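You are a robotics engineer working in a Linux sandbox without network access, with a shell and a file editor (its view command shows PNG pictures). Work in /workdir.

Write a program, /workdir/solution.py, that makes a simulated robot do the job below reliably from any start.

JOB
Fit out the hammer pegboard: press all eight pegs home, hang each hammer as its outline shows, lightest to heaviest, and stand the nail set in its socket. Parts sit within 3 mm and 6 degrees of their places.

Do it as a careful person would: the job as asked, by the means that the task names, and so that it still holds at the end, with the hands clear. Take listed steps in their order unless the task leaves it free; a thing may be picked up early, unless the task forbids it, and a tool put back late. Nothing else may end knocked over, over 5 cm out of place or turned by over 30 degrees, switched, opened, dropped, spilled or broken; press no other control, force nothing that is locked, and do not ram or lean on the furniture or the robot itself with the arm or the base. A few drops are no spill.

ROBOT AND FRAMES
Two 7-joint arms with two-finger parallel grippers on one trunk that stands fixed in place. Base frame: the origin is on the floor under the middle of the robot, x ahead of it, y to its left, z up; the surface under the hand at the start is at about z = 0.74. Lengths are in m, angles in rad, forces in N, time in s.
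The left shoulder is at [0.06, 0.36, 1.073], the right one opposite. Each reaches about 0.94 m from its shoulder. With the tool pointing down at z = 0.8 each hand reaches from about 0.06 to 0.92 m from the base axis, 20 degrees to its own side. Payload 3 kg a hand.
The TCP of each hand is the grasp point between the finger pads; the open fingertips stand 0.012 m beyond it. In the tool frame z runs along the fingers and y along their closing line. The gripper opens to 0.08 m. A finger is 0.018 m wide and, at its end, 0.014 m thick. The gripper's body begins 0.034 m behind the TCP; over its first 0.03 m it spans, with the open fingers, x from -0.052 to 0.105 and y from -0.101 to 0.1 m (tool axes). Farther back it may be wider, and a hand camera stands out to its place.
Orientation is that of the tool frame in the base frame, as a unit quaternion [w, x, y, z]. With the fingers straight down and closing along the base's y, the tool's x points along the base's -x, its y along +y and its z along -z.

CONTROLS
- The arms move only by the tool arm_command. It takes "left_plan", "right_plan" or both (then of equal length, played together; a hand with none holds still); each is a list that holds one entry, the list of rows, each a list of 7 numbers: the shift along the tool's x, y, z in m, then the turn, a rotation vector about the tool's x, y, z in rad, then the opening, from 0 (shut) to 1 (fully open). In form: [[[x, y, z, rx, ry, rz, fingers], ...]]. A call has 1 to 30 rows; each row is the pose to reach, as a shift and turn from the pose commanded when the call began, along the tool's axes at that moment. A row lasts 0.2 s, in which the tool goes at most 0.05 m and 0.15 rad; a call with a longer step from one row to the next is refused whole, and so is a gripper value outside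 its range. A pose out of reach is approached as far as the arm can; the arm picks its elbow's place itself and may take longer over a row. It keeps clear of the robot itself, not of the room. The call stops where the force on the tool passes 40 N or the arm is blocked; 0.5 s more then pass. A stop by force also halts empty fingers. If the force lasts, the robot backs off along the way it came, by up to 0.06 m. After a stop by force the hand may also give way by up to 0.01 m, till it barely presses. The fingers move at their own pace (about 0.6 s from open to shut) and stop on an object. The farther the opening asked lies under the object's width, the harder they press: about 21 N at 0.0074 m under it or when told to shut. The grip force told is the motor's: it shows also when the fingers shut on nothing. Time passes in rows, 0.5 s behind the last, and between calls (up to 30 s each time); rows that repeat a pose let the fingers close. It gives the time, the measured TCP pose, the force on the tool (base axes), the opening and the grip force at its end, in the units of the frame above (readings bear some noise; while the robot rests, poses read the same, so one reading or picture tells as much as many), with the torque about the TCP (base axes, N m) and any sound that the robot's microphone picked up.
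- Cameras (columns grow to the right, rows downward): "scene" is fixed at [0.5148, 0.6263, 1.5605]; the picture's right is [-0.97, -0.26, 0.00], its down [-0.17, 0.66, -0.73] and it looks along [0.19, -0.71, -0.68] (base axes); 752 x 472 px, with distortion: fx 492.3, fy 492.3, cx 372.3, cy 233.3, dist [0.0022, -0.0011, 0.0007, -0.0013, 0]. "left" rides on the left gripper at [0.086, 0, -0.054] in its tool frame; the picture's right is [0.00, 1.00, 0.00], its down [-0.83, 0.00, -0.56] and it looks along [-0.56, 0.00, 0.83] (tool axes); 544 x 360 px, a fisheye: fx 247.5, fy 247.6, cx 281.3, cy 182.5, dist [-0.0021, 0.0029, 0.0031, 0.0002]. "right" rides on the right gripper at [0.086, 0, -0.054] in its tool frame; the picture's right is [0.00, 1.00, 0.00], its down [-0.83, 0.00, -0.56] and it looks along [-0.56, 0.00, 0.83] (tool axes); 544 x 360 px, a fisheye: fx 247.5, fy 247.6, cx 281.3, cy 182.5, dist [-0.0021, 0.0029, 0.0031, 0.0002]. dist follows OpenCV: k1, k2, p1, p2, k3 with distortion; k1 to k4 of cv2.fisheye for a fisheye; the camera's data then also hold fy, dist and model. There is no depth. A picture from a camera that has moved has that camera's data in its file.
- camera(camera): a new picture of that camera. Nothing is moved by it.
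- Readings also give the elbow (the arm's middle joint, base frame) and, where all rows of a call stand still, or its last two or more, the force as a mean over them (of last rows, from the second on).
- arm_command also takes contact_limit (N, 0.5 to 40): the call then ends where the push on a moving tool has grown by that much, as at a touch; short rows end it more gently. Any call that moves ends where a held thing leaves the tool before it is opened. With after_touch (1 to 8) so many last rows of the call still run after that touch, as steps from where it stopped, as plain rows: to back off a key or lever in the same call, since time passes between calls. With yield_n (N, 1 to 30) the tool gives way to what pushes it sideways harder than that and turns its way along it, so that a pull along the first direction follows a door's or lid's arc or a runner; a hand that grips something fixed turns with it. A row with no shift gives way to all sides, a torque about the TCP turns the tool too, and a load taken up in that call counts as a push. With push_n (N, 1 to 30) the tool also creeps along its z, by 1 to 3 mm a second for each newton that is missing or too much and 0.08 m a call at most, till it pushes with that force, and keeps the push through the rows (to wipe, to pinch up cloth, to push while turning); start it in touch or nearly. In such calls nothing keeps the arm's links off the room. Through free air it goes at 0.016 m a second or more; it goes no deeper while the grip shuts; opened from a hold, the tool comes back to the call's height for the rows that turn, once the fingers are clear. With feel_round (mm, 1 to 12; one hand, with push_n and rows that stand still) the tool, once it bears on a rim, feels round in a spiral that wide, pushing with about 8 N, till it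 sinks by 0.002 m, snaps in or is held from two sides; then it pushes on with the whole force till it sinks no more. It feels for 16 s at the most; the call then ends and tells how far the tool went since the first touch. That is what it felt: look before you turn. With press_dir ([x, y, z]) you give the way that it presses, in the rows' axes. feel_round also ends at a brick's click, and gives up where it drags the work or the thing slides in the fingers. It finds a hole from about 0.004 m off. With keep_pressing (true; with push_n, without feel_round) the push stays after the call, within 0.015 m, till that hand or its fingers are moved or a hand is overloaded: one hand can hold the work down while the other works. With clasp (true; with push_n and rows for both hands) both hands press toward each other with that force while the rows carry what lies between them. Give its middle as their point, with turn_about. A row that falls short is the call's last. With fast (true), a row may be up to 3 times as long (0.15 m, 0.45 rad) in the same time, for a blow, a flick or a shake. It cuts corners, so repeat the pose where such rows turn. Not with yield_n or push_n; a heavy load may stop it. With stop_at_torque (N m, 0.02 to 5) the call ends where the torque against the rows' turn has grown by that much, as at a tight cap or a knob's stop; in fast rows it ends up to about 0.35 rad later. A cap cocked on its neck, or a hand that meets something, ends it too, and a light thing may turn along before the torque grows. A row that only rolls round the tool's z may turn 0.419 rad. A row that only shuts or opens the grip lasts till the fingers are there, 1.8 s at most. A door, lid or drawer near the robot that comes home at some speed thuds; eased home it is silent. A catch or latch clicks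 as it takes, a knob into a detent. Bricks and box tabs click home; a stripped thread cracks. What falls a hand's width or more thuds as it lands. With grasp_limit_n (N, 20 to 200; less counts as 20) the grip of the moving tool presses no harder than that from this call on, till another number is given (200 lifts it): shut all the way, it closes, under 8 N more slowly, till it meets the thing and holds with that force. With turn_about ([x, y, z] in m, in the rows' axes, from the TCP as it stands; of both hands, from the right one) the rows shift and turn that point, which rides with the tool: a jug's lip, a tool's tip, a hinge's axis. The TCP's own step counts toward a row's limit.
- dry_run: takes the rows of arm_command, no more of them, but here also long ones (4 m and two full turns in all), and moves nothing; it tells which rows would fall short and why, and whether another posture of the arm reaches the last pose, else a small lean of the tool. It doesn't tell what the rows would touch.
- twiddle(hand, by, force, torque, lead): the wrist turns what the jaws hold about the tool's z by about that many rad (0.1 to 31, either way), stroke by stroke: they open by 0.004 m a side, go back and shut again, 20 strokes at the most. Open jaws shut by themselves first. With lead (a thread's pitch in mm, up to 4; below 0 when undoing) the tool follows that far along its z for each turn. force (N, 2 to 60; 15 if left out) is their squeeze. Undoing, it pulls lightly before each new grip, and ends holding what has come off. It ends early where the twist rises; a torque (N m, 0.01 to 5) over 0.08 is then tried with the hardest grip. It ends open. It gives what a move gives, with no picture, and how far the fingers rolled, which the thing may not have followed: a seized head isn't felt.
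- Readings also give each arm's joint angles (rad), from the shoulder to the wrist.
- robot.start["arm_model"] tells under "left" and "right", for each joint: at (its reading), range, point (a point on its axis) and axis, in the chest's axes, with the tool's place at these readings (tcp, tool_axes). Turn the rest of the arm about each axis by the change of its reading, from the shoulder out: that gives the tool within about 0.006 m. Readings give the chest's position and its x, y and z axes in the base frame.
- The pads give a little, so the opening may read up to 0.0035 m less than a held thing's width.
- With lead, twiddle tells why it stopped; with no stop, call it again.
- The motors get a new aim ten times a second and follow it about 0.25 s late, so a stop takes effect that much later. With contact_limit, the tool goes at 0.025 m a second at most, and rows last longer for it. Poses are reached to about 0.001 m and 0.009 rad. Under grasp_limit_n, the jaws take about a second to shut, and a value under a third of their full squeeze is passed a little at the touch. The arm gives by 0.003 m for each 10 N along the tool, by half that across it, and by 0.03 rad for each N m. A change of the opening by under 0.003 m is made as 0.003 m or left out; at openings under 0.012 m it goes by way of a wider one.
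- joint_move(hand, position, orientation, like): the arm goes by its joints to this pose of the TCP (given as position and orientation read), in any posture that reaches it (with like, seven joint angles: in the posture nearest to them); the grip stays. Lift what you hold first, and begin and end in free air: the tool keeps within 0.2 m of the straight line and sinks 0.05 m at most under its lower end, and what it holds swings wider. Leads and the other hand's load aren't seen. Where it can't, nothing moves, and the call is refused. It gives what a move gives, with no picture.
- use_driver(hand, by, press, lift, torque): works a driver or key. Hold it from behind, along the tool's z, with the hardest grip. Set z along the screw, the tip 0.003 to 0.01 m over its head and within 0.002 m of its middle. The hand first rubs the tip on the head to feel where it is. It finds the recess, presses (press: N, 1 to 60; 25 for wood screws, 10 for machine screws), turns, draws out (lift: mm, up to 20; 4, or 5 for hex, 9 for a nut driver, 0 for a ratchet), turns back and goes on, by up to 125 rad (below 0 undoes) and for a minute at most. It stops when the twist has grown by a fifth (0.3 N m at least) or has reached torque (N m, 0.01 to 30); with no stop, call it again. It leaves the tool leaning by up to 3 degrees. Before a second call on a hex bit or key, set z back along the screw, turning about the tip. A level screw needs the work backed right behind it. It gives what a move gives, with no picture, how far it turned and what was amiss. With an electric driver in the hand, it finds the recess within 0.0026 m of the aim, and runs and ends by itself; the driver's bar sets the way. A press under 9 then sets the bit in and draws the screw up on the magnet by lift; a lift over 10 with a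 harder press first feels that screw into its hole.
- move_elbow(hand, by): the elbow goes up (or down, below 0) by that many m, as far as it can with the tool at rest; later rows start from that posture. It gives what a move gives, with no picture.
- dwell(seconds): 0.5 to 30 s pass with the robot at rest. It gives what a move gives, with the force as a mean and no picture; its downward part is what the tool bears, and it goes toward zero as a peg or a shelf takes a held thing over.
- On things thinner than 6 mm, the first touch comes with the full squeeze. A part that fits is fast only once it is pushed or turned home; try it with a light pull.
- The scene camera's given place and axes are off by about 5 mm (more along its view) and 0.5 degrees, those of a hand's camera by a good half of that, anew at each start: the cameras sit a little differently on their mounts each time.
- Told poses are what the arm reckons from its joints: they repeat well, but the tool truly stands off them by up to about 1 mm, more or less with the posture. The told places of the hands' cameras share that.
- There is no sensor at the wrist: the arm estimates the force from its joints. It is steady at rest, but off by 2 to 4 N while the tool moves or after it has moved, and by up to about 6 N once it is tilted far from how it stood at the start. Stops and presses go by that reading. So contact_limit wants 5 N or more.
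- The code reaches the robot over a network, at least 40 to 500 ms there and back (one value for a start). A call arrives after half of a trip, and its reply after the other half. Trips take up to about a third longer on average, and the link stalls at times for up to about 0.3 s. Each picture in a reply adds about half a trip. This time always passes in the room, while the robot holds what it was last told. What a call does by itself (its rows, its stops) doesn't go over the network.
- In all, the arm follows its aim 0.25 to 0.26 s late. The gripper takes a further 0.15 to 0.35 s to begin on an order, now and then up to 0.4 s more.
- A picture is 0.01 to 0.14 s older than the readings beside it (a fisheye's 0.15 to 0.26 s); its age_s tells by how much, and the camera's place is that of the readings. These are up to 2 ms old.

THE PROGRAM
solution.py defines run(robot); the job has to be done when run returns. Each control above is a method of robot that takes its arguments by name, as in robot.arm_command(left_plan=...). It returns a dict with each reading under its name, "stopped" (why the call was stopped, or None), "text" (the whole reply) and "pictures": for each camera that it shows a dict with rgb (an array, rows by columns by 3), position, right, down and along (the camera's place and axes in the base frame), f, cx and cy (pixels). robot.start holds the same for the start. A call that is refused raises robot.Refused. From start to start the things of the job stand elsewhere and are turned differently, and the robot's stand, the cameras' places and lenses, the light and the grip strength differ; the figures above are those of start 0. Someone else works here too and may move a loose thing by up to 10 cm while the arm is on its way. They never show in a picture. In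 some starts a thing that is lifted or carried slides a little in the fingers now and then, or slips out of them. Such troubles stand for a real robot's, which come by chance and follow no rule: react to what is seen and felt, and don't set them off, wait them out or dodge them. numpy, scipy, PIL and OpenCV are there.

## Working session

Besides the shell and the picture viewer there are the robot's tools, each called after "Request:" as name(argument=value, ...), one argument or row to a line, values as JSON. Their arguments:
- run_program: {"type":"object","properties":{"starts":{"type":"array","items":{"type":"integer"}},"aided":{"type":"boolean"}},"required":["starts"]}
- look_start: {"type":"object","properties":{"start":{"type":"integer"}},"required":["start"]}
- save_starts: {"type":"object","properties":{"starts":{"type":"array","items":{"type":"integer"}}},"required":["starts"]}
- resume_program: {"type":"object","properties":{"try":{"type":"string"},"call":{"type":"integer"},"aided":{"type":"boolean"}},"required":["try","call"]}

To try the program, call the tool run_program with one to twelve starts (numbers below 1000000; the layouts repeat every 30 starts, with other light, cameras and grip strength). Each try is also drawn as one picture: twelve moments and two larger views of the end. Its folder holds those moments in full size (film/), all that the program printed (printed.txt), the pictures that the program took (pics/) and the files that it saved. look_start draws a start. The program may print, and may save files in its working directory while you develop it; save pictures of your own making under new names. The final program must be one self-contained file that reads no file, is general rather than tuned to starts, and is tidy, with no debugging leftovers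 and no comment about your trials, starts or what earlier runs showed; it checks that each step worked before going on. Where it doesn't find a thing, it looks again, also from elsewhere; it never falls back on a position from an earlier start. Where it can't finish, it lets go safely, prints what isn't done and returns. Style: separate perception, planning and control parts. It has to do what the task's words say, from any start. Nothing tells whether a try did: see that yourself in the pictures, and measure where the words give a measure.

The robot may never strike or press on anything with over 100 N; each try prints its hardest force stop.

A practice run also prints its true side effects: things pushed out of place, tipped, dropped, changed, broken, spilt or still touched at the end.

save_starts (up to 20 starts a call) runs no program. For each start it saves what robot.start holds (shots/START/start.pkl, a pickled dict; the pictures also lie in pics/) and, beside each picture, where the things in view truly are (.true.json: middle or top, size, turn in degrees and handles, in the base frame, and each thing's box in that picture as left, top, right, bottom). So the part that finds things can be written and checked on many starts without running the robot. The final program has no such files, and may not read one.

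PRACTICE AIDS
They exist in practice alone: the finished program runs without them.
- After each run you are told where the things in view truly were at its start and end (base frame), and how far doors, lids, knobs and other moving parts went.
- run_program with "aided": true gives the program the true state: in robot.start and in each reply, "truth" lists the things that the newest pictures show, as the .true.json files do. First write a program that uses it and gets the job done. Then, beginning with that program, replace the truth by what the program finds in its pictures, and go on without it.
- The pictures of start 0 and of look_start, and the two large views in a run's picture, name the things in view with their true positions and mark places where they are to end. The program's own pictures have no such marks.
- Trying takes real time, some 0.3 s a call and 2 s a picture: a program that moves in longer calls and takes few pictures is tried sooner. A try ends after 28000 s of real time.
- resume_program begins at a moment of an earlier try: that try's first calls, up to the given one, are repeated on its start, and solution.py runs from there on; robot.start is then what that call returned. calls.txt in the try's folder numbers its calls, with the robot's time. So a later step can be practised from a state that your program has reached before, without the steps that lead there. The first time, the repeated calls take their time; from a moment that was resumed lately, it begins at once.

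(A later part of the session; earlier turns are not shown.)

```bash
cd /workdir; ls; ls src dev runs; cat src/a_geometry.py; cat src/b_models.py
```

```text
dev
pics
runs
shots
solution.py
src
start0
view
dev:
T.py
ba1.py
base.py
boardcams.pkl
cam.py
e1.py
e2.py
e3.py
e4.py
e5.py
e6.py
e7.py
e8.py
ext1.py
ext2.py
ext3.py
kin.py
kinb.py
m1.py
m2.py
m3.py
m4.py
mont.py
p1.py
p2.py
p3.py
p4.py
p5.py
p6.py
p7.py
prof.pkl
startcams.pkl
sweep.py
t1.py
t2.py

runs:
002_start1
004_start0
005_start0
006_start0
007_start3
008_start1
008_start10
008_start11
008_start12
008_start13
008_start2
008_start4
008_start5
008_start6
008_start7
008_start8
008_start9
009_start23
010_start13
011_start3

src:
a_geometry.py
b_models.py
c_perception.py
"""Fits out the hammer pegboard: presses the pegs home, hangs the hammers and stands the nail set.

The file has six parts: geometry, models, perception, planning, control and the job.
A pose is a 4 x 4 matrix. Tables of shapes are in mm, all else is in m, rad and N.
"""
from dataclasses import dataclass, field

import cv2
import numpy as np
from scipy.spatial.transform import Rotation

MM = 0.001


class Setback(Exception):
    """A step did not work; the job may look again and retry."""


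# ======================================================================================
# Geometry
# ======================================================================================

def shift(x=0.0, y=0.0, z=0.0):
    pose = np.eye(4)
    pose[:3, 3] = x, y, z
    return pose


def turn(x=0.0, y=0.0, z=0.0):
    pose = np.eye(4)
    pose[:3, :3] = cv2.Rodrigues(np.array([x, y, z], float))[0]
    return pose


def step(six):
    """The pose made of a shift and a rotation vector."""
    return shift(*six[:3]) @ turn(*six[3:])


def step_between(start, end):
    """The shift and rotation vector that lead from one pose to another, in the axes of the first."""
    change = inv(start) @ end
    return np.r_[change[:3, 3], Rotation.from_matrix(change[:3, :3]).as_rotvec()]


def line(start, end, count):
    """Evenly spaced poses after start, up to end."""
    whole = step_between(start, end)
    return [start @ step(whole * (k + 1) / count) for k in range(count)]


def placed(pose, points):
    """Points given in a frame, in the axes that its pose (or each of many poses) is given in."""
    points = np.asarray(points, float)
    if pose.ndim == 2:
        return points @ pose[:3, :3].T + pose[:3, 3]
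    return points @ pose[:, :3, :3].transpose(0, 2, 1) + pose[:, None, :3, 3]


def norm(vectors):
    return np.linalg.norm(vectors, axis=-1)


inv = np.linalg.inv


# ======================================================================================
# Models
#
# The board's frame stands on the table under the board's face, in line with the middle
# of the peg rack: x into the board, y to the left, z up. A part's frame is at its top
# (head, knob or cap) with z pointing out of that top; a hanging hammer has the board's axes.
# ======================================================================================

class Shape:
    """A union of convex pieces, each spanning two neighbouring rings of a painted section."""

    def __init__(self, *sections):
        self.sections = sections
        self.pieces = [np.vstack(rings[k:k + 2]) for _, rings in sections for k in range(len(rings) - 1)]
        self.paints = [paint for paint, rings in sections for _ in range(len(rings) - 1)]
        self.points = np.vstack(self.pieces)


def oval(squareness):
    """A unit ring: a circle at squareness 2, more and more a square above that."""
    angle = np.linspace(0, 2 * np.pi, 16, endpoint=False)
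    circle = np.c_[np.cos(angle), np.sin(angle)]
    return np.sign(circle) * np.abs(circle) ** (2 / squareness)


def rod(stations, flatten=1.0, squareness=2):
    """Rings along -z from (distance from the top, radius)."""
    ring = oval(squareness)
    return np.array([np.c_[ring * [flatten * radius, radius], np.full(len(ring), -depth)]
                     for depth, radius in stations]) * MM


def head(stations):
    """Rings along y from (y, top, bottom, half thickness, squareness)."""
    rings = []
    for y, top, bottom, half, squareness in stations:
        across, up = oval(squareness).T
        rings.append(np.c_[across * half, np.full(len(up), y), (up * (bottom - top) - top - bottom) / 2])
    return np.array(rings) * MM


def block(*stations):
    """Oblong rings along z from (z, x from, x to, y from, y to)."""
    return np.array([[(x0, y0, z), (x1, y0, z), (x1, y1, z), (x0, y1, z)] for z, x0, x1, y0, y1 in stations]) * MM


def skin(rings, spacing):
    """Points over the sides of a section, about a spacing apart."""
    patches = []
    for near, far in zip(rings, rings[1:]):
        for ring in np.linspace(near, far, 2 + int(norm(far - near).max() / spacing)):
            patches += [np.linspace(a, b, 1 + int(norm(b - a) / spacing), endpoint=False)
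                        for a, b in zip(ring, np.roll(ring, 1, axis=0))]
    points = np.vstack(patches)
    return points[np.unique(np.round(points / (spacing / 2)), axis=0, return_index=True)[1]]


@dataclass(eq=False)
class Kind:
    """What is known of a part before it is seen."""
    name: str
    shape: Shape
    badge: str            # the paint that gives it away
    length: float
    width: float          # between the pads
    rest_height: float    # of its axis, lying on a top
    balance: float        # distance of the centre of mass from the top
    home: np.ndarray = None    # in the board's frame

    def __post_init__(self):
        self.skin = np.vstack([skin(rings, 6 * MM) for _, rings in self.shape.sections])


def hammer_kind(name, colour, y, balance, head_stations, handle):
    shape = Shape(("steel", head(head_stations)), ("ash", rod(handle[:3], 0.8, 2.5)),
                  (colour, rod(handle[2:], 0.8, 2.5)))
    half = max(station[3] for station in head_stations) * MM
    return Kind(name, shape, colour, handle[-1][0] * MM, 2 * handle[1][1] * MM, half, balance * MM,
                shift(-COLLAR - half - 1.5 * MM, y * MM, 289.2 * MM))


COLLAR = 3 * MM
HAMMERS = [
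    hammer_kind("4 oz tack hammer", "yellow", 199.3, 55,
                [(42.6, 5.2, 13, 4, 3), (24, 1.9, 16.8, 7.4, 3), (10, 0.7, 18.3, 8.8, 3), (-8, 0, 18, 9, 3),
                 (-35.1, 1.9, 15.5, 6.8, 3)],
                [(17, 8.3), (73, 7.2), (112.5, 8.6), (140, 9), (175, 9.2), (221, 10.6), (225, 9)]),
    hammer_kind("8 oz curved claw hammer", "green", 86.2, 60,
                [(47.8, 1.7, 23.4, 11, 2), (36.5, 1.4, 23.7, 11.2, 2), (25, 4.7, 19.5, 7.5, 2),
                 (13.5, 3.6, 20.5, 8.5, 2), (13.3, 3, 36.5, 10.5, 4), (10, 0.1, 36.5, 11, 5),
                 (-8.5, 0.1, 36.5, 11, 5), (-14.7, 2.8, 36.5, 10.5, 4), (-14.9, 2.8, 20.8, 10, 4),
                 (-20, 5.4, 21, 10, 4), (-24.7, 8.2, 24, 10, 4), (-32.8, 16, 30.1, 10, 4),
                 (-38.8, 25.4, 37.4, 9.5, 4), (-43.7, 35.7, 44.4, 9, 4), (-47.3, 48, 49.4, 8, 4)],
                [(35, 11), (79, 9.6), (125, 11.5), (160, 12), (200, 12.4), (245, 14.4), (250, 12)]),
    hammer_kind("12 oz straight claw hammer", "black", -53.9, 60,
                [(59.7, 1.8, 27, 12.6, 2), (37, 1.3, 27.3, 13, 2), (24.9, 6, 24.5, 9.3, 2), (14.8, 2.2, 27.1, 12, 2),
                 (14.6, 0.1, 37.9, 11.5, 5), (-12, 0.1, 37.9, 11.5, 5), (-14.7, 1.7, 37.9, 11.5, 5),
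                 (-14.9, 1.8, 18.2, 11, 4), (-26.5, 4.4, 17.6, 11, 4), (-38.2, 8.8, 19.1, 11, 4),
                 (-54.3, 18.4, 23.7, 10.5, 4), (-63.1, 25.3, 26.5, 9, 4)],
                [(36, 11.3), (85, 10), (129, 11.9), (165, 12.4), (208, 12.8), (253, 14.5), (258, 12.3)]),
    hammer_kind("16 oz cross peen hammer", "white", -177.7, 52,
                [(33, 6.7, 28, 11, 3), (30.3, 2.9, 32.3, 14.7, 3), (22.7, 0.9, 33.2, 16, 3.5),
                 (-14.1, 0.1, 33.3, 16, 4), (-25.5, 5.6, 32.8, 14.5, 3.5), (-33.5, 12, 31.4, 12, 3),
                 (-37.2, 16.7, 27.6, 8, 3)],
                [(32, 11), (74, 9.5), (120, 11.6), (155, 12.2), (192, 12.4), (235, 14.3), (240, 12.2)]),
]
PEG = Kind("peg", Shape(("walnut", rod([(0, 6), (3, 9), (10, 9)])), ("walnut", rod([(9, 5), (56, 5)])),
                        ("walnut", rod([(55, 9), (58, 9)])), ("walnut", rod([(57, 5.5), (69, 5.5), (72, 3.5)]))),
           "walnut", 72 * MM, 10 * MM, 9 * MM, 32 * MM)
SEATED_PEG = Shape(*PEG.shape.sections[:3])
PEG_STANDS_OUT = 58 * MM
NAIL_SET = Kind("nail set", Shape(("red", rod([(0, 5.5), (22, 5.5)], squareness=12)),
                                  ("steel", rod([(21, 4), (75, 4), (104, 1.1)]))),
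                "red", 104 * MM, 11 * MM, 5 * MM, 40 * MM, shift(-30 * MM, -244.4 * MM, 190 * MM))

# Each paint as the logarithm of its colour over the table's: brightness, red-green, yellow-blue.
TINTS = {"yellow": (0.04, 0.04, 0.86), "green": (-0.27, -0.57, -0.26), "black": (-0.62, -0.12, -0.3),
         "white": (0.58, -0.12, -0.26), "ash": (0.09, 0.08, 0.19), "steel": (-0.5, -0.05, -0.19),
         "red": (-0.31, 0.67, 0.25), "walnut": (-0.55, 0.16, 0.08)}

HOLES = np.array([(0, 221, 266.2), (0, 178.9, 266.5), (0, 110.3, 264.6), (0, 63.2, 260.4), (0, -28.8, 260.1),
                  (0, -77.8, 266.7), (0, -154.2, 251), (0, -200.2, 250.9)]) * MM
PEG_HOMES = [shift(*hole) @ turn(y=-np.pi / 2) @ shift(z=PEG_STANDS_OUT) for hole in HOLES]
RACK_PLACES = [shift((-248 + 42 * row) * MM, side * MM, 78 * MM) for side in (24, -24) for row in range(4)]
SOCKET = block((77, -44.5, 0, -261, -227.6), (134.5, -44.5, 0, -261, -227.6))
SOCKET_TOP = SOCKET[..., 2].max()

# What shows on the board's face: the painted outlines, the holes and the socket.
BOARD = Shape(*[("outline", placed(kind.home, rings) * [0, 1, 1])
                for kind in HAMMERS for _, rings in kind.shape.sections],
              *[("hole", hole + rod([(0, 5.9)] * 2)[..., ::-1]) for hole in HOLES], ("socket", SOCKET))

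TABLE_HEIGHT = 0.74
TABLE = block((-60, -355, 22, -1100, 395), (0, -355, 22, -1100, 395))
RACK = block((0, -266, 0, -40, 40), (20, -266, 0, -40, 40))
FURNITURE = {
    "table": TABLE, "rack": RACK, "socket": SOCKET,
    "rack's foot": block((0, -266, -104, -55, 55), (4, -266, -104, -55, 55)),
    "wall": block((-700, 20, 200, -1500, 1500), (1200, 20, 200, -1500, 1500)),
    "board": block((0, 0, 22, -277, 265), (345, 0, 22, -277, 265)),
    "cradle": block((0, -214, -157, -381, -358), (18, -214, -157, -381, -358)),
    "other work": block((0, -330, 0, -1100, -465), (50, -330, 0, -1100, -465)),
    "other tools": block((0, -330, 0, -1100, -640), (150, -330, 0, -1100, -640)),
    "poster": block((0, -80, 22, -1100, -495), (330, -80, 22, -1100, -495)),
}

# The dark finger pads of the open hand as its camera sees them, in the tool's frame.
PAD_RIM = np.array([(8, 49.9, 10.7), (8, 38.6, 10.5), (-1, 38, 9.4), (-6, 39.1, 8.1), (-10, 40.6, -4.2),
                    (-10, 49.3, -4.1), (8, 49.6, -4.6)]) * MM
PADS = Shape(*[("pad", [PAD_RIM * [1, side, 1]] * 2) for side in (1, -1)])

FULL_OPENING = 0.08
PALM_DEPTH = 34 * MM
FINGER = block((12, -9, 9, 0, 13), (-5, -9, 9, 0, 15), (-22, -10.5, 10.5, 0, 26), (-34, -10.5, 10.5, 0, 26))
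HAND_BODY = [block((-34, 0, 0, -80, 80), (-34, -21, 21, -101, 101), (-60, -26, 26, -103, 103),
                   (-100, -32, 32, -95, 95)),
             block((-47, -52, -22, -32, 32), (-85, -52, -22, -32, 32)),
             block((-47, 88, 100, -18, 18), (-68, 72, 114, -18, 18), (-90, 30, 100, -18, 18))]
PALM_EDGE = Shape(*[("hand", block((-34, -21, 21, y, y + 26), (-50, -24, 24, y, y + 26)))
                    for y in range(-104, 104, 26)])


def fingers(points, opening):
    """Points of one finger, for both fingers at an opening."""
    return [(points + [0, opening / 2, 0]) * [1, side, 1] for side in (1, -1)]


@dataclass(eq=False)
class Part:
    kind: Kind
    pose: np.ndarray = None    # in the base frame; None while it is held or lost
    home: np.ndarray = None    # in the board's frame, once it is there
    seated: bool = False       # a peg with its tenon in a hole

    @property
    def shape(self):
        return SEATED_PEG if self.seated else self.kind.shape


@dataclass
class Scene:
    board: np.ndarray
    parts: list

    def standing(self, without=()):
        return [part for part in self.parts if part.pose is not None and part not in without]
```

```bash
cd /workdir; cat src/c_perception.py; cat dev/T.py; cat dev/kinb.py
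```

```text
# ======================================================================================
# Perception
# ======================================================================================

# From red, green and blue to brightness, red against green, and yellow against blue.
OPPONENT = np.array([[1 / 3, 1 / 3, 1 / 3], [1.5, -1.5, 0], [0.6, 0.6, -1.2]], np.float32)


def told_camera_pose(picture):
    pose = shift(*picture["position"])
    axes = np.array([picture["right"], picture["down"], picture["along"]]).T
    pose[:3, :3] = Rotation.from_matrix(axes).as_matrix()
    return pose


def sample(image, pixels):
    grid = np.asarray(pixels, np.float32).reshape(-1, pixels.shape[-2], 2)
    values = cv2.remap(image, grid, None, cv2.INTER_LINEAR)
    return values.reshape(pixels.shape[:-1] + image.shape[2:])


class View:
    """A picture with its lens, its pose, and a mask of where nothing known is in the way."""

    def __init__(self, picture, pose):
        self.pose = pose
        self.rgb = np.asarray(picture["rgb"], np.float32)
        self.colour = cv2.GaussianBlur(self.rgb, (0, 0), 0.6) @ OPPONENT.T
        self.focus = np.array([picture["f"], picture.get("fy", picture["f"])])
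        self.centre = np.array([picture["cx"], picture["cy"]])
        self.dist = np.r_[picture.get("dist", []), np.zeros(5)]
        self.fisheye = picture.get("model") == "fisheye"
        rows, columns = np.indices(self.rgb.shape[:2])
        self.free = np.zeros(rows.shape, np.uint8)
        self.fingers = self.free.copy()
        self.free[2:-2, 2:-2] = 1
        if self.fisheye:
            self.free[np.hypot(columns - self.centre[0], rows - self.centre[1]) > 1.06 * self.focus[0]] = 0

    def lens(self, points):
        """Pixels of points given in the camera's axes."""
        flat, depth, k = points[..., :2], points[..., 2:], self.dist
        if self.fisheye:
            radius = norm(flat)[..., None] + 1e-12
            angle = np.minimum(np.arctan2(radius, depth), 1.6)
            a2 = angle ** 2
            bent = flat / radius * angle * (1 + a2 * (k[0] + a2 * (k[1] + a2 * (k[2] + a2 * k[3]))))
        else:
            flat = np.clip(flat / np.maximum(depth, 1e-6), -2, 2)
            r2 = (flat ** 2).sum(-1, keepdims=True)
            skew = np.array([k[3], k[2]])
            bent = flat * (1 + r2 * (k[0] + r2 * (k[1] + r2 * k[4])) + 2 * (flat @ skew)[..., None]) + r2 * skew
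        return bent * self.focus + self.centre

    def pixels(self, points):
        return self.lens(placed(inv(self.pose), points))

    def cover(self, shape, pose, margin=0):
        """A mask of the pixels that a shape covers."""
        mask = np.zeros_like(self.free)
        for piece in shape.pieces:
            hull = cv2.convexHull(np.int32(self.pixels(placed(pose, piece)) * 16))
            cv2.fillConvexPoly(mask, hull, 1, shift=4)
        return cv2.dilate(mask, np.ones((2 * margin + 1,) * 2, np.uint8))

    def screened(self, parts):
        """A mask of what the fingers and these parts hide."""
        mask = self.fingers.copy()
        for part in parts:
            mask |= self.cover(part.shape, part.pose, 3)
        return mask


def silhouette(view, shape, pose):
    """Points along a shape's outline in a view: in its own frame, as pixels, their outward normals, their paints."""
    to_camera = inv(view.pose) @ pose
    fine = np.zeros(np.multiply(view.free.shape, 2), np.uint8)
    starts, ends, paints = [], [], []
    for piece, paint in zip(shape.pieces, shape.paints):
        pixels = view.lens(placed(to_camera, piece))
        hull = cv2.convexHull(np.float32(pixels), returnPoints=False)[:, 0]
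        cv2.fillConvexPoly(fine, np.int32(pixels[hull] * 32), 1, shift=4)
        starts.append(piece[hull])
        ends.append(piece[np.roll(hull, -1)])
        paints += [paint] * len(hull)
    starts, ends = np.vstack(starts), np.vstack(ends)
    spans = view.lens(placed(to_camera, ends)) - view.lens(placed(to_camera, starts))
    lengths = norm(spans) + 1e-9
    total = np.cumsum(lengths)
    marks = np.arange(1e-3, total[-1], max(2.0, total[-1] / 4000))
    edge = np.searchsorted(total, marks)
    points = ends[edge] + (starts - ends)[edge] * ((total[edge] - marks) / lengths[edge])[:, None]
    pixels = view.lens(placed(to_camera, points))
    normals = spans[edge][:, ::-1] * [1, -1] / lengths[edge, None]
    keep = sample(fine, 2 * (pixels + 1.2 * normals)) == 0
    return points[keep], pixels[keep], normals[keep], np.array(paints)[edge[keep]]


class Trace:
    """The edges that a view shows near the outline of a shape."""

    def __init__(self, view, shape, pose, reach, covered=None):
        self.view = view
        points, pixels, normals, paints = silhouette(view, shape, pose)
        free = view.free & (1 - (view.fingers if covered is None else covered))
        self.outline_size = len(points)
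        self.points, self.normals, self.paints = points[:0], normals[:0], paints[:0]
        self.found, self.strength = pixels[:0], np.zeros(0)
        seen = (sample(free, pixels + 2 * normals) & sample(free, pixels - 2 * normals)) > 0
        if seen.any():
            self.points, self.normals, self.paints = points[seen], normals[seen], paints[seen]
            self._seek(pixels[seen], reach, free)

    def _seek(self, pixels, reach, free):
        """Along each normal, takes the sharp change of colour that has the shape's own paint on its inner side."""
        offsets = np.arange(-reach - 2.5, reach + 2.51, 0.5)
        probes = pixels[:, None] + offsets[:, None] * self.normals[:, None]
        aside = (self.normals[:, ::-1] * [1, -1])[:, None]
        profile = np.mean([sample(self.view.colour, probes + k * aside) for k in (-1, 0, 1)], axis=0)
        level = profile[..., 0].mean(1)[:, None] + 15
        change = norm(profile[:, 4:] - profile[:, :-4]) / level
        own = sample(self.view.colour, pixels - 2.5 * self.normals)
        for paint in set(self.paints):
            own[self.paints == paint] = np.median(own[self.paints == paint], axis=0)
        unlike = norm((profile - own[:, None]) * [0.5, 1, 1]) / level
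        inner, outer = unlike[:, :-10], unlike[:, 10:]
        before, middle, after = change[:, 2:-4], change[:, 3:-3], change[:, 4:-2]
        offsets = offsets[5:-5]
        merit = (np.sqrt(middle) * (middle >= before) * (middle >= after) * sample(free, probes[:, 5:-5])
                 * (outer + 0.05) / (outer + inner + 0.1) * np.exp(-(offsets / reach) ** 2))
        at = np.arange(len(pixels)), merit.argmax(1)
        between = 0.25 * (after - before)[at] / np.maximum((2 * middle - before - after)[at], 1e-6)
        self.found = pixels + (offsets[at[1]] + np.clip(between, -0.25, 0.25))[:, None] * self.normals
        self.strength = np.clip(middle[at] / 0.12, 0, 1) ** 2 * (merit[at] > 0)

    def misfit(self, pose):
        return ((self.view.pixels(placed(pose, self.points)) - self.found) * self.normals).sum(1)


@dataclass
class Fit:
    pose: np.ndarray
    support: float    # share of the visible outline that lies on an edge
    visible: float    # share of the outline that could be seen


def fit_shape(views, shape, guess, slack, reach=8, covers=None, pivot=np.eye(4)):
    """Moves a shape onto its edges in the views.

    slack tells how far the guess may be off, as a shift and turn in the frame pivot (given in the shape's own).
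    """
    slack = np.array(slack, float)
    loose = np.flatnonzero(slack)
    amounts = np.zeros(len(loose))

    def pose_at(values):
        six = np.zeros(6)
        six[loose] = values * slack[loose]
        return guess @ pivot @ step(six) @ inv(pivot)

    def misfits(values):
        return np.concatenate([trace.misfit(pose_at(values)) for trace in traces])

    for span in np.round(np.r_[np.geomspace(reach, 2.5, 2 + int(reach) // 3), 2.5] * 2) / 2:
        traces = [Trace(view, shape, pose_at(amounts), span, cover)
                  for view, cover in zip(views, covers or [None] * len(views))]
        strength = np.concatenate([trace.strength for trace in traces])
        if len(strength) < 12:
            return Fit(guess, 0.0, 0.0)
        errors = misfits(amounts)
        slopes = np.array([misfits(amounts + 0.01 * unit) - errors for unit in np.eye(len(loose))]).T / 0.01
        change = np.zeros(len(loose))
        for tolerance in np.geomspace(span, 0.28 * span, 6):
            weights = strength / (1 + ((errors + slopes @ change) / tolerance) ** 2) ** 2 / (2 * tolerance) ** 2
            weighted = slopes.T * weights
            change = -np.linalg.solve(weighted @ slopes + np.eye(len(loose)), weighted @ errors + amounts)
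        amounts += change
    support = np.mean(strength * (np.abs(misfits(amounts)) < 1.2))
    return Fit(pose_at(amounts), float(support), len(strength) / sum(trace.outline_size for trace in traces))


def hand_view(picture, tool, mount, opening):
    """A hand camera's view; its mask leaves out the palm, and its fingers are noted apart."""
    view = View(picture, tool @ mount)
    view.free &= 1 - view.cover(PALM_EDGE, tool, 3)
    view.fingers = view.cover(Shape(*[("hand", rings) for rings in fingers(FINGER, opening)]), tool, 2)
    return view


def calibrate_mount(picture, told_mount):
    """Where a hand's camera sits on its tool, from the pads of the open hand; None if they don't show."""
    fit = fit_shape([View(picture, np.eye(4))], PADS, inv(told_mount), [3 * MM] * 3 + [0.004] * 3, reach=20,
                    pivot=told_mount)
    return inv(fit.pose) if fit.support > 0.6 else None


def search_board(views):
    """A rough pose of the board: where the red of the pictures best fills its painted handles."""
    on = np.array([placed(kind.home, (0, 0, -depth)) * [0, 1, 1] for kind in HAMMERS
                   for depth in np.linspace(0.01, kind.length - 0.01, 7)])
    points = np.vstack([on, on[np.arange(len(on)) % 7 > 0] + [0, 0.03, 0], on[np.arange(len(on)) % 7 > 0] - [0, 0.03, 0],
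                        on[::7] + [0, 0, 0.025]])
    weights = np.where(np.arange(len(points)) < len(on), 1.0, -len(on) / (len(points) - len(on)))
    reds = [cv2.GaussianBlur(np.clip(2.5 * np.log((view.rgb[..., 0] + 5) / (view.rgb[..., 1] + 5)) - 0.8, 0, 1)
                             * (view.free > view.fingers), (0, 0), 1.5) for view in views]

    def best(xs, ys, zs, yaws):
        poses = np.array([shift(x, y, z) @ turn(z=yaw) for x in xs for y in ys for z in zs for yaw in yaws])
        spots = placed(poses, points)
        return poses[np.argmax(sum(sample(red, view.pixels(spots)) @ weights for view, red in zip(views, reds)))]

    rough = best(np.arange(0.7, 1.1, 0.012), np.arange(-0.4, 0.4, 0.01), [TABLE_HEIGHT], [-0.15, 0, 0.15])
    near = np.linspace(-0.02, 0.02, 9)
    return best(rough[0, 3] + near, rough[1, 3] + near, rough[2, 3] + near[::2], np.linspace(-0.2, 0.2, 11))


def fit_board(views, guess, slack, reach, covers=None):
    return fit_shape(views, BOARD, guess, [slack, slack, slack, 0, 0, slack * 3], reach, covers, shift(z=0.2))


LYING = turn(y=np.pi / 2)
TINT_AXES = np.array([[1 / 3, 1 / 3, 1 / 3], [1, -1, 0], [0.5, 0.5, -1]], np.float32)
TINT_SCALE = np.array([0.35, 0.08, 0.15], np.float32)


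def tints(view, board):
    """The view's colours measured against the table's own, or None if it shows too little of the table."""
    logs = np.log(cv2.GaussianBlur(view.rgb, (0, 0), 0.8) + 5) @ TINT_AXES.T
    pixels = view.pixels(placed(board, np.mgrid[-0.34:-0.02:0.01, -0.45:0.38:0.01, 0:1].reshape(3, -1).T))[None]
    seen = sample(np.uint8(view.free > view.fingers), pixels)[0] > 0
    return logs - np.median(sample(logs, pixels)[0][seen], axis=0) if seen.sum() > 200 else None


def likeness(tint, paint):
    wanted = np.float32(TINTS[paint]) / TINT_SCALE
    return np.clip(1.15 - 1.3 * norm(tint / TINT_SCALE - wanted) / norm(wanted), 0, 1).astype(np.float32)


def search_lying(view, board, kind, height, covered):
    """Rough poses of a part that lies on a top of that height: where its paints show and their surround doesn't."""
    tint = tints(view, board)
    if tint is None:
        return []
    cell, corner = 3 * MM, np.array([-0.42, -0.64])
    grid = np.mgrid[0:148, 0:350].transpose(1, 2, 0) * cell + corner
    pixels = view.pixels(placed(board, np.dstack([grid, np.full(grid.shape[:2], height + kind.rest_height)])))
    free = sample(np.uint8(view.free > covered), pixels)
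    maps = {paint: sample(likeness(tint, paint), pixels) * free for paint in set(kind.shape.paints)}

    probes = []
    for paint, rings in kind.shape.sections:
        middles = np.vstack([np.linspace(a, b, 1 + int(norm(b - a) / 0.012), endpoint=False)
                             for a, b in zip(rings.mean(1), rings.mean(1)[1:])])
        if abs(middles[:, 1]).max() > 0.01:
            middles = middles[abs(middles[:, 1]) < 0.03]
        probes.append((paint, middles, 1.0 if paint == kind.badge else 0.4))
    badge = np.vstack([middles for paint, middles, _ in probes if paint == kind.badge])
    anchor = badge.mean(0)
    ends = np.array([badge[0] + [0, 0, 0.01], badge[-1] - [0, 0, 0.02]]).repeat(len(badge) // 3 + 1, axis=0)
    aside = [0, kind.width / 2 + 0.011, 0]
    probes = [probe for probe in probes if probe[0] != kind.badge] + [
        (kind.badge, badge, 1.0), (kind.badge, np.vstack([badge + aside, badge - aside, ends]), -1.0)]

    cells = np.argwhere(maps[kind.badge] > 0.35)
    cells = cells[np.argsort(-maps[kind.badge][tuple(cells.T)])][::1 + len(cells) // 700]
    if not len(cells):
        return []
    headings = np.array([turn(z=angle) @ LYING @ shift(*-anchor) for angle in np.radians(np.arange(0, 360, 3))])
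    scores = sum(weight * sample(maps[paint], (cells[:, None, None] + placed(headings, points)[..., :2] / cell)
                                 .reshape(len(cells), -1, 2)[..., ::-1]).reshape(len(cells), len(headings), -1).mean(2)
                 for paint, points, weight in probes)
    poses = []
    while len(poses) < 3 and scores.max() > 0.3:
        at, heading = np.unravel_index(scores.argmax(), scores.shape)
        poses.append(board @ shift(*(cells[at] * cell + corner), height + kind.rest_height) @ headings[heading])
        scores[np.ix_(norm(cells - cells[at]) * cell < kind.length / 3,
                      headings[:, :3, 2] @ headings[heading, :3, 2] > 0)] = 0
    return poses
import sys,pickle,json,glob,time
for f in sorted(glob.glob('/workdir/src/[a-z]_*.py')): exec(compile(open(f).read(),f,'exec'))
np.set_printoptions(precision=4,suppress=True,linewidth=200)
def start(s): return pickle.load(open(f'/workdir/shots/{s}/start.pkl','rb'))
def save(n,im): cv2.imwrite(f'/workdir/view/{n}.png',np.clip(im,0,255).astype(np.uint8)[:,:,::-1])
def toolpose(S,h):
    q=S[h+'_orientation']; T=shift(*S[h+'_position']); T[:3,:3]=Rotation.from_quat([q[1],q[2],q[3],q[0]]).as_matrix(); return T
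MOUNT0=shift(0.0861,0,-0.0542); MOUNT0[:3,:3]=Rotation.from_matrix(np.array([[0,1,0],[-0.8268,0,-0.5625],[-0.5625,0,0.8268]]).T).as_matrix()
def truth(s):
    T={}
    for f in glob.glob(f'/workdir/shots/{s}/pics/*.true.json'):
        d=json.load(open(f)); d=d if isinstance(d,list) else d.get('things',d)
        for t in d: T.setdefault(t['name'],[]).append(t)
    pegs=np.array([t['centre'] for t in T['hammer peg']]); T['board']=shift(pegs[:,0].min()+0.248,(pegs[:,1].min()+pegs[:,1].max())/2,0.74); return T
LYING=turn(y=np.pi/2)
def true_pose(kind,t):
    P=kind.shape.points; c=(P.min(0)+P.max(0))/2
    return shift(*t['centre'])@turn(z=np.radians(t['yaw']+90))@LYING@turn(y=np.radians(t['tilt']-90))@shift(*-c)
def overlay(view,items,box=None,k=3,gamma=0.8):
    if box is None:
        uv=np.vstack([view.pixels(placed(p,s.points)) for s,p in items]); box=np.r_[np.maximum(uv.min(0)-12,0),np.minimum(uv.max(0)+12,view.rgb.shape[1::-1])].astype(int)
    im=cv2.resize(view.rgb[box[1]:box[3],box[0]:box[2]],None,fx=k,fy=k,interpolation=cv2.INTER_CUBIC); im=np.ascontiguousarray(255*(np.clip(im,0,255)/255)**gamma).astype(np.uint8)
    for s,p in items:
        _,uv,n,_=silhouette(view,s,p)
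        for u in (uv-box[:2]+0.5)*k-0.5: cv2.circle(im,tuple(np.int32(u*8)),6,(0,255,255),-1,cv2.LINE_AA,3)
    return im
def tile(ims,n,w=None,h=None):
    w=w or max(i.shape[1] for i in ims); h=h or max(i.shape[0] for i in ims); out=np.zeros((h*((len(ims)+n-1)//n),w*n,3),np.uint8)
    for k,i in enumerate(ims):
        f=min(1,w/i.shape[1],h/i.shape[0]); i=cv2.resize(i,None,fx=f,fy=f,interpolation=cv2.INTER_AREA)[:h,:w]; out[k//n*h:k//n*h+i.shape[0],k%n*w:k%n*w+i.shape[1]]=i
    return out
def logviews(run,s):
    S=start(s); M={h:calibrate_mount(S['pictures'][h],MOUNT0) for h in('left','right')}
    out=[]
    for tag,h,p,R,tr in pickle.load(open(f'/workdir/runs/{run}/log.pkl','rb')):
        v=View(p,told_camera_pose(p)) if h=='scene' else hand_view(p,toolpose(R,h),M[h],R[h+'_opening'])
        v.tag,v.hand,v.read,v.truth=tag,h,R,tr; v.tool=None if h=='scene' else toolpose(R,h); out.append(v)
    return out
KINDS=dict(zip(['yellow','green','black','white','nail'],HAMMERS+[NAIL_SET]))
def ortho(v,frame,xr,yr,res,grid=0.01,gamma=0.8):
    # picture: columns along -y, rows along -x of the frame
    xs=np.arange(xr[1],xr[0],-res); ys=np.arange(yr[1],yr[0],-res); X,Y=np.meshgrid(xs,ys,indexing='ij'); P=placed(frame,np.stack([X,Y,0*X],-1))
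    vs=v if isinstance(v,list) else [v]
    im=np.mean([cv2.remap(w.rgb,np.float32(w.pixels(P)),None,cv2.INTER_CUBIC) for w in vs],0); im=np.ascontiguousarray(255*(np.clip(im,0,255)/255)**gamma).astype(np.uint8)
    for t in np.arange(np.ceil(yr[0]/grid)*grid,yr[1],grid):
        u=int((yr[1]-t)/res); cv2.line(im,(u,0),(u,6),(0,0,255)); cv2.putText(im,f'{t*1000:.0f}',(u-10,16),0,0.33,(0,0,255))
    for t in np.arange(np.ceil(xr[0]/grid)*grid,xr[1],grid):
        u=int((xr[1]-t)/res); cv2.line(im,(0,u),(6,u),(0,0,255)); cv2.putText(im,f'{t*1000:.0f}',(8,u+3),0,0.33,(0,0,255))
    return im
class Kinematics:
    def __init__(self, model, chest):
        self.zero = np.array(model["at"])
        self.low, self.high = np.array(model["range"]).T
        self.points = np.array(model["point"]) + chest
        self.axes = np.array(model["axis"]); self.axes /= np.linalg.norm(self.axes, axis=1, keepdims=True)
        self.tcp = np.array(model["tcp"]) + chest
        self.tool = Rot.from_matrix(np.array(model["tool_axes"]).T).as_matrix()
    def forward(self, q):
        n = len(q); R = np.tile(np.eye(3), (n, 1, 1)); t = np.zeros((n, 3)); P = []; A = []
        for i, (p, k) in enumerate(zip(self.points, self.axes)):
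            P.append(R @ p + t); A.append(R @ k)
            K = np.cross(np.eye(3), k); a = (q[:, i] - self.zero[i])[:, None, None]
            R = R @ (np.eye(3) + np.sin(a) * K + (1 - np.cos(a)) * (K @ K))
            t = P[-1] - R @ p
        return R @ self.tcp + t, R @ self.tool, np.stack(P, 1), np.stack(A, 1)
    def margin(self, q): return np.minimum(q - self.low, self.high - q)
    def solve(self, p, R, q, steps=60, relax=0.15):
        q = np.array(q, float)
        for i in range(steps + 1):
            pp, RR, P, A = self.forward(q)
            e = np.hstack([p - pp, 0.3 * Rot.from_matrix(R @ RR.transpose(0, 2, 1), ).as_rotvec()])
            if i == steps: break
            J = np.concatenate([np.cross(A, pp[:, None] - P), 0.3 * A], 2).transpose(0, 2, 1)
            g = np.exp(-(q - self.low) / 0.25) - np.exp(-(self.high - q) / 0.25)
            g *= relax * 4 * (i < steps - 8)
            Jt = J.transpose(0, 2, 1)
            dq = g + (Jt @ np.linalg.solve(J @ Jt + 1e-5 * np.eye(6), e[..., None] - J @ g[..., None]))[..., 0]
            dq *= np.minimum(1, 0.35 / (np.abs(dq).max(1, keepdims=True) + 1e-9))
            q = np.clip(q + dq, self.low, self.high)
        return q, np.linalg.norm(e, axis=1) < 1e-3
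```

```bash
cd /workdir; cat dev/base.py; cat dev/e8.py; cat dev/e5.py | head -120; ls view | head -80
```

```text
import numpy as np, cv2, pickle, time
from scipy.spatial.transform import Rotation as Rot
np.set_printoptions(precision=4,suppress=True,linewidth=200)
DOWN=np.array([[-1,0,0],[0,1,0],[0,0,-1.]])
def rot(v): return Rot.from_rotvec(v).as_matrix()
def pitch(a): return rot([0,-a,0])@DOWN
def rz(a): return rot([0,0,a])
def q2R(q): return Rot.from_quat([q[1],q[2],q[3],q[0]]).as_matrix()
def R2q(R):
    x,y,z,w=Rot.from_matrix(R).as_quat(); return [float(w),float(x),float(y),float(z)]
class Bot:
    def __init__(s,robot):
        s.r=robot; s.last=robot.start; s.grip={h:min(1,s.last[h+'_opening']/0.08) for h in('left','right')}; s.log=[]
    def pose(s,h): return np.array(s.last[h+'_position']),q2R(s.last[h+'_orientation'])
    def note(s,tag,h,rep):
        s.last={**s.last,**rep}
        L=s.last
        print(f"{tag:10s} t={L['t']:.1f} p={np.array(L[h+'_position'])} z={q2R(L[h+'_orientation'])[:,2].round(3)} F={L[h+'_wrist_force']} T={L[h+'_torque']} o={L[h+'_opening']} g={L[h+'_gripper_force']} q={L[h+'_joint angles']} stop={rep['stopped']} pics={list(rep.get('pictures',{}))}")
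    def rows(s,h,p,R,grip=None,step=0.04,turn=0.12,hold=0):
        p0,R0=s.pose(h); d=R0.T@(np.array(p)-p0); w=Rot.from_matrix(R0.T@R).as_rotvec()
        n=max(1,int(np.ceil(max(np.linalg.norm(d)/step,np.linalg.norm(w)/turn))))
        if grip is not None: s.grip[h]=grip
        return [[*map(float,d*min(k,n)/n),*map(float,w*min(k,n)/n),float(s.grip[h])] for k in range(1,n+1+hold)]
    def move(s,h,p,R,grip=None,step=0.04,turn=0.12,hold=0,tag='move',**kw):
        rep=s.r.arm_command(**{h+'_plan':[s.rows(h,p,R,grip,step,turn,hold)]},**kw); s.note(tag,h,rep); return rep
    def jm(s,h,p,R,like=None):
        kw={} if like is None else {'like':[float(x) for x in like]}
        try:
            rep=s.r.joint_move(hand=h,position=[float(x) for x in p],orientation=R2q(R),**kw); s.note('jm',h,rep); return rep
        except s.r.Refused as e: print('refused',e)
    def pic(s,c,tag=''):
        rep=s.r.camera(camera=c); s.log.append((tag,c,rep['pictures'][c],{k:v for k,v in s.last.items() if k not in('pictures','text','arm_model')},rep.get('truth')))
        print('pic',len(s.log)-1,tag,c); return rep
    def dump(s): pickle.dump(s.log,open('log.pkl','wb'))
rng=np.random.default_rng(0)
def best(K,p,R,q0,n=40):
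    s=np.array(q0)+rng.normal(0,0.3,(n,7))
    q,ok=K.solve(np.tile(p,(n,1)),np.tile(R,(n,1,1)),s,steps=40); q=q[ok]
    if not len(q): return None
    return q[(np.minimum(K.margin(q).min(1),0.3)-0.1*np.abs(q-q0).max(1)).argmax()]
def run(robot):
    b=Bot(robot); K={h:Kinematics(robot.start['arm_model'][h],np.array(robot.start['chest position'])) for h in('left','right')}
    truth=b.pic('scene')['truth']
    for h,names in (('left',[('black',0.258),('white',0.24)]),('right',[('yellow',0.225),('green',0.25),('nail',0.05)])):
        o='right' if h=='left' else 'left'
        b.move(o,(0.4,0.5 if o=='left' else -0.5,1.15),DOWN)
        for name,L in names:
            t=[t for t in truth if name in t['name']][0]; a=np.radians(t['yaw']+90); u=np.array([np.cos(a),np.sin(a),0])
            P=np.array(t['centre'])+u*(L/2-0.025)
            for yaw,pit,dist in ((0,0.0,0.17),(0,0.35,0.16),(1.0,0.1,0.16),(-1.0,0.1,0.16)):
                R=rz(yaw)@pitch(pit); along=R@[-0.56,0,0.83]; p=P-along*dist-R@[0.086,0,-0.054]
                p[2]=max(p[2],0.835)
                q=best(K[h],p,R,b.last[h+'_joint angles'])
                if q is None: continue
                if b.jm(h,p,R,q): b.pic(h,f'{name} {yaw} {pit}')
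        b.move(h,b.pose(h)[0]+[-0.1,0,0.25],b.pose(h)[1])
    b.dump(); print(' '*1500)
def run(robot):
    r=robot.arm_command(left_plan=[[[0,0,0,0,0,0,0]]*8],right_plan=[[[0,0,0,0,0,0,0]]*8])
    r2=robot.dwell(seconds=1)
    print('grip',r['left_gripper_force'],r['right_gripper_force'],r2['left_gripper_force'],r2['right_gripper_force'],r['left_opening'],r['t'],r2['t'])
a.png
b.png
c.png
```

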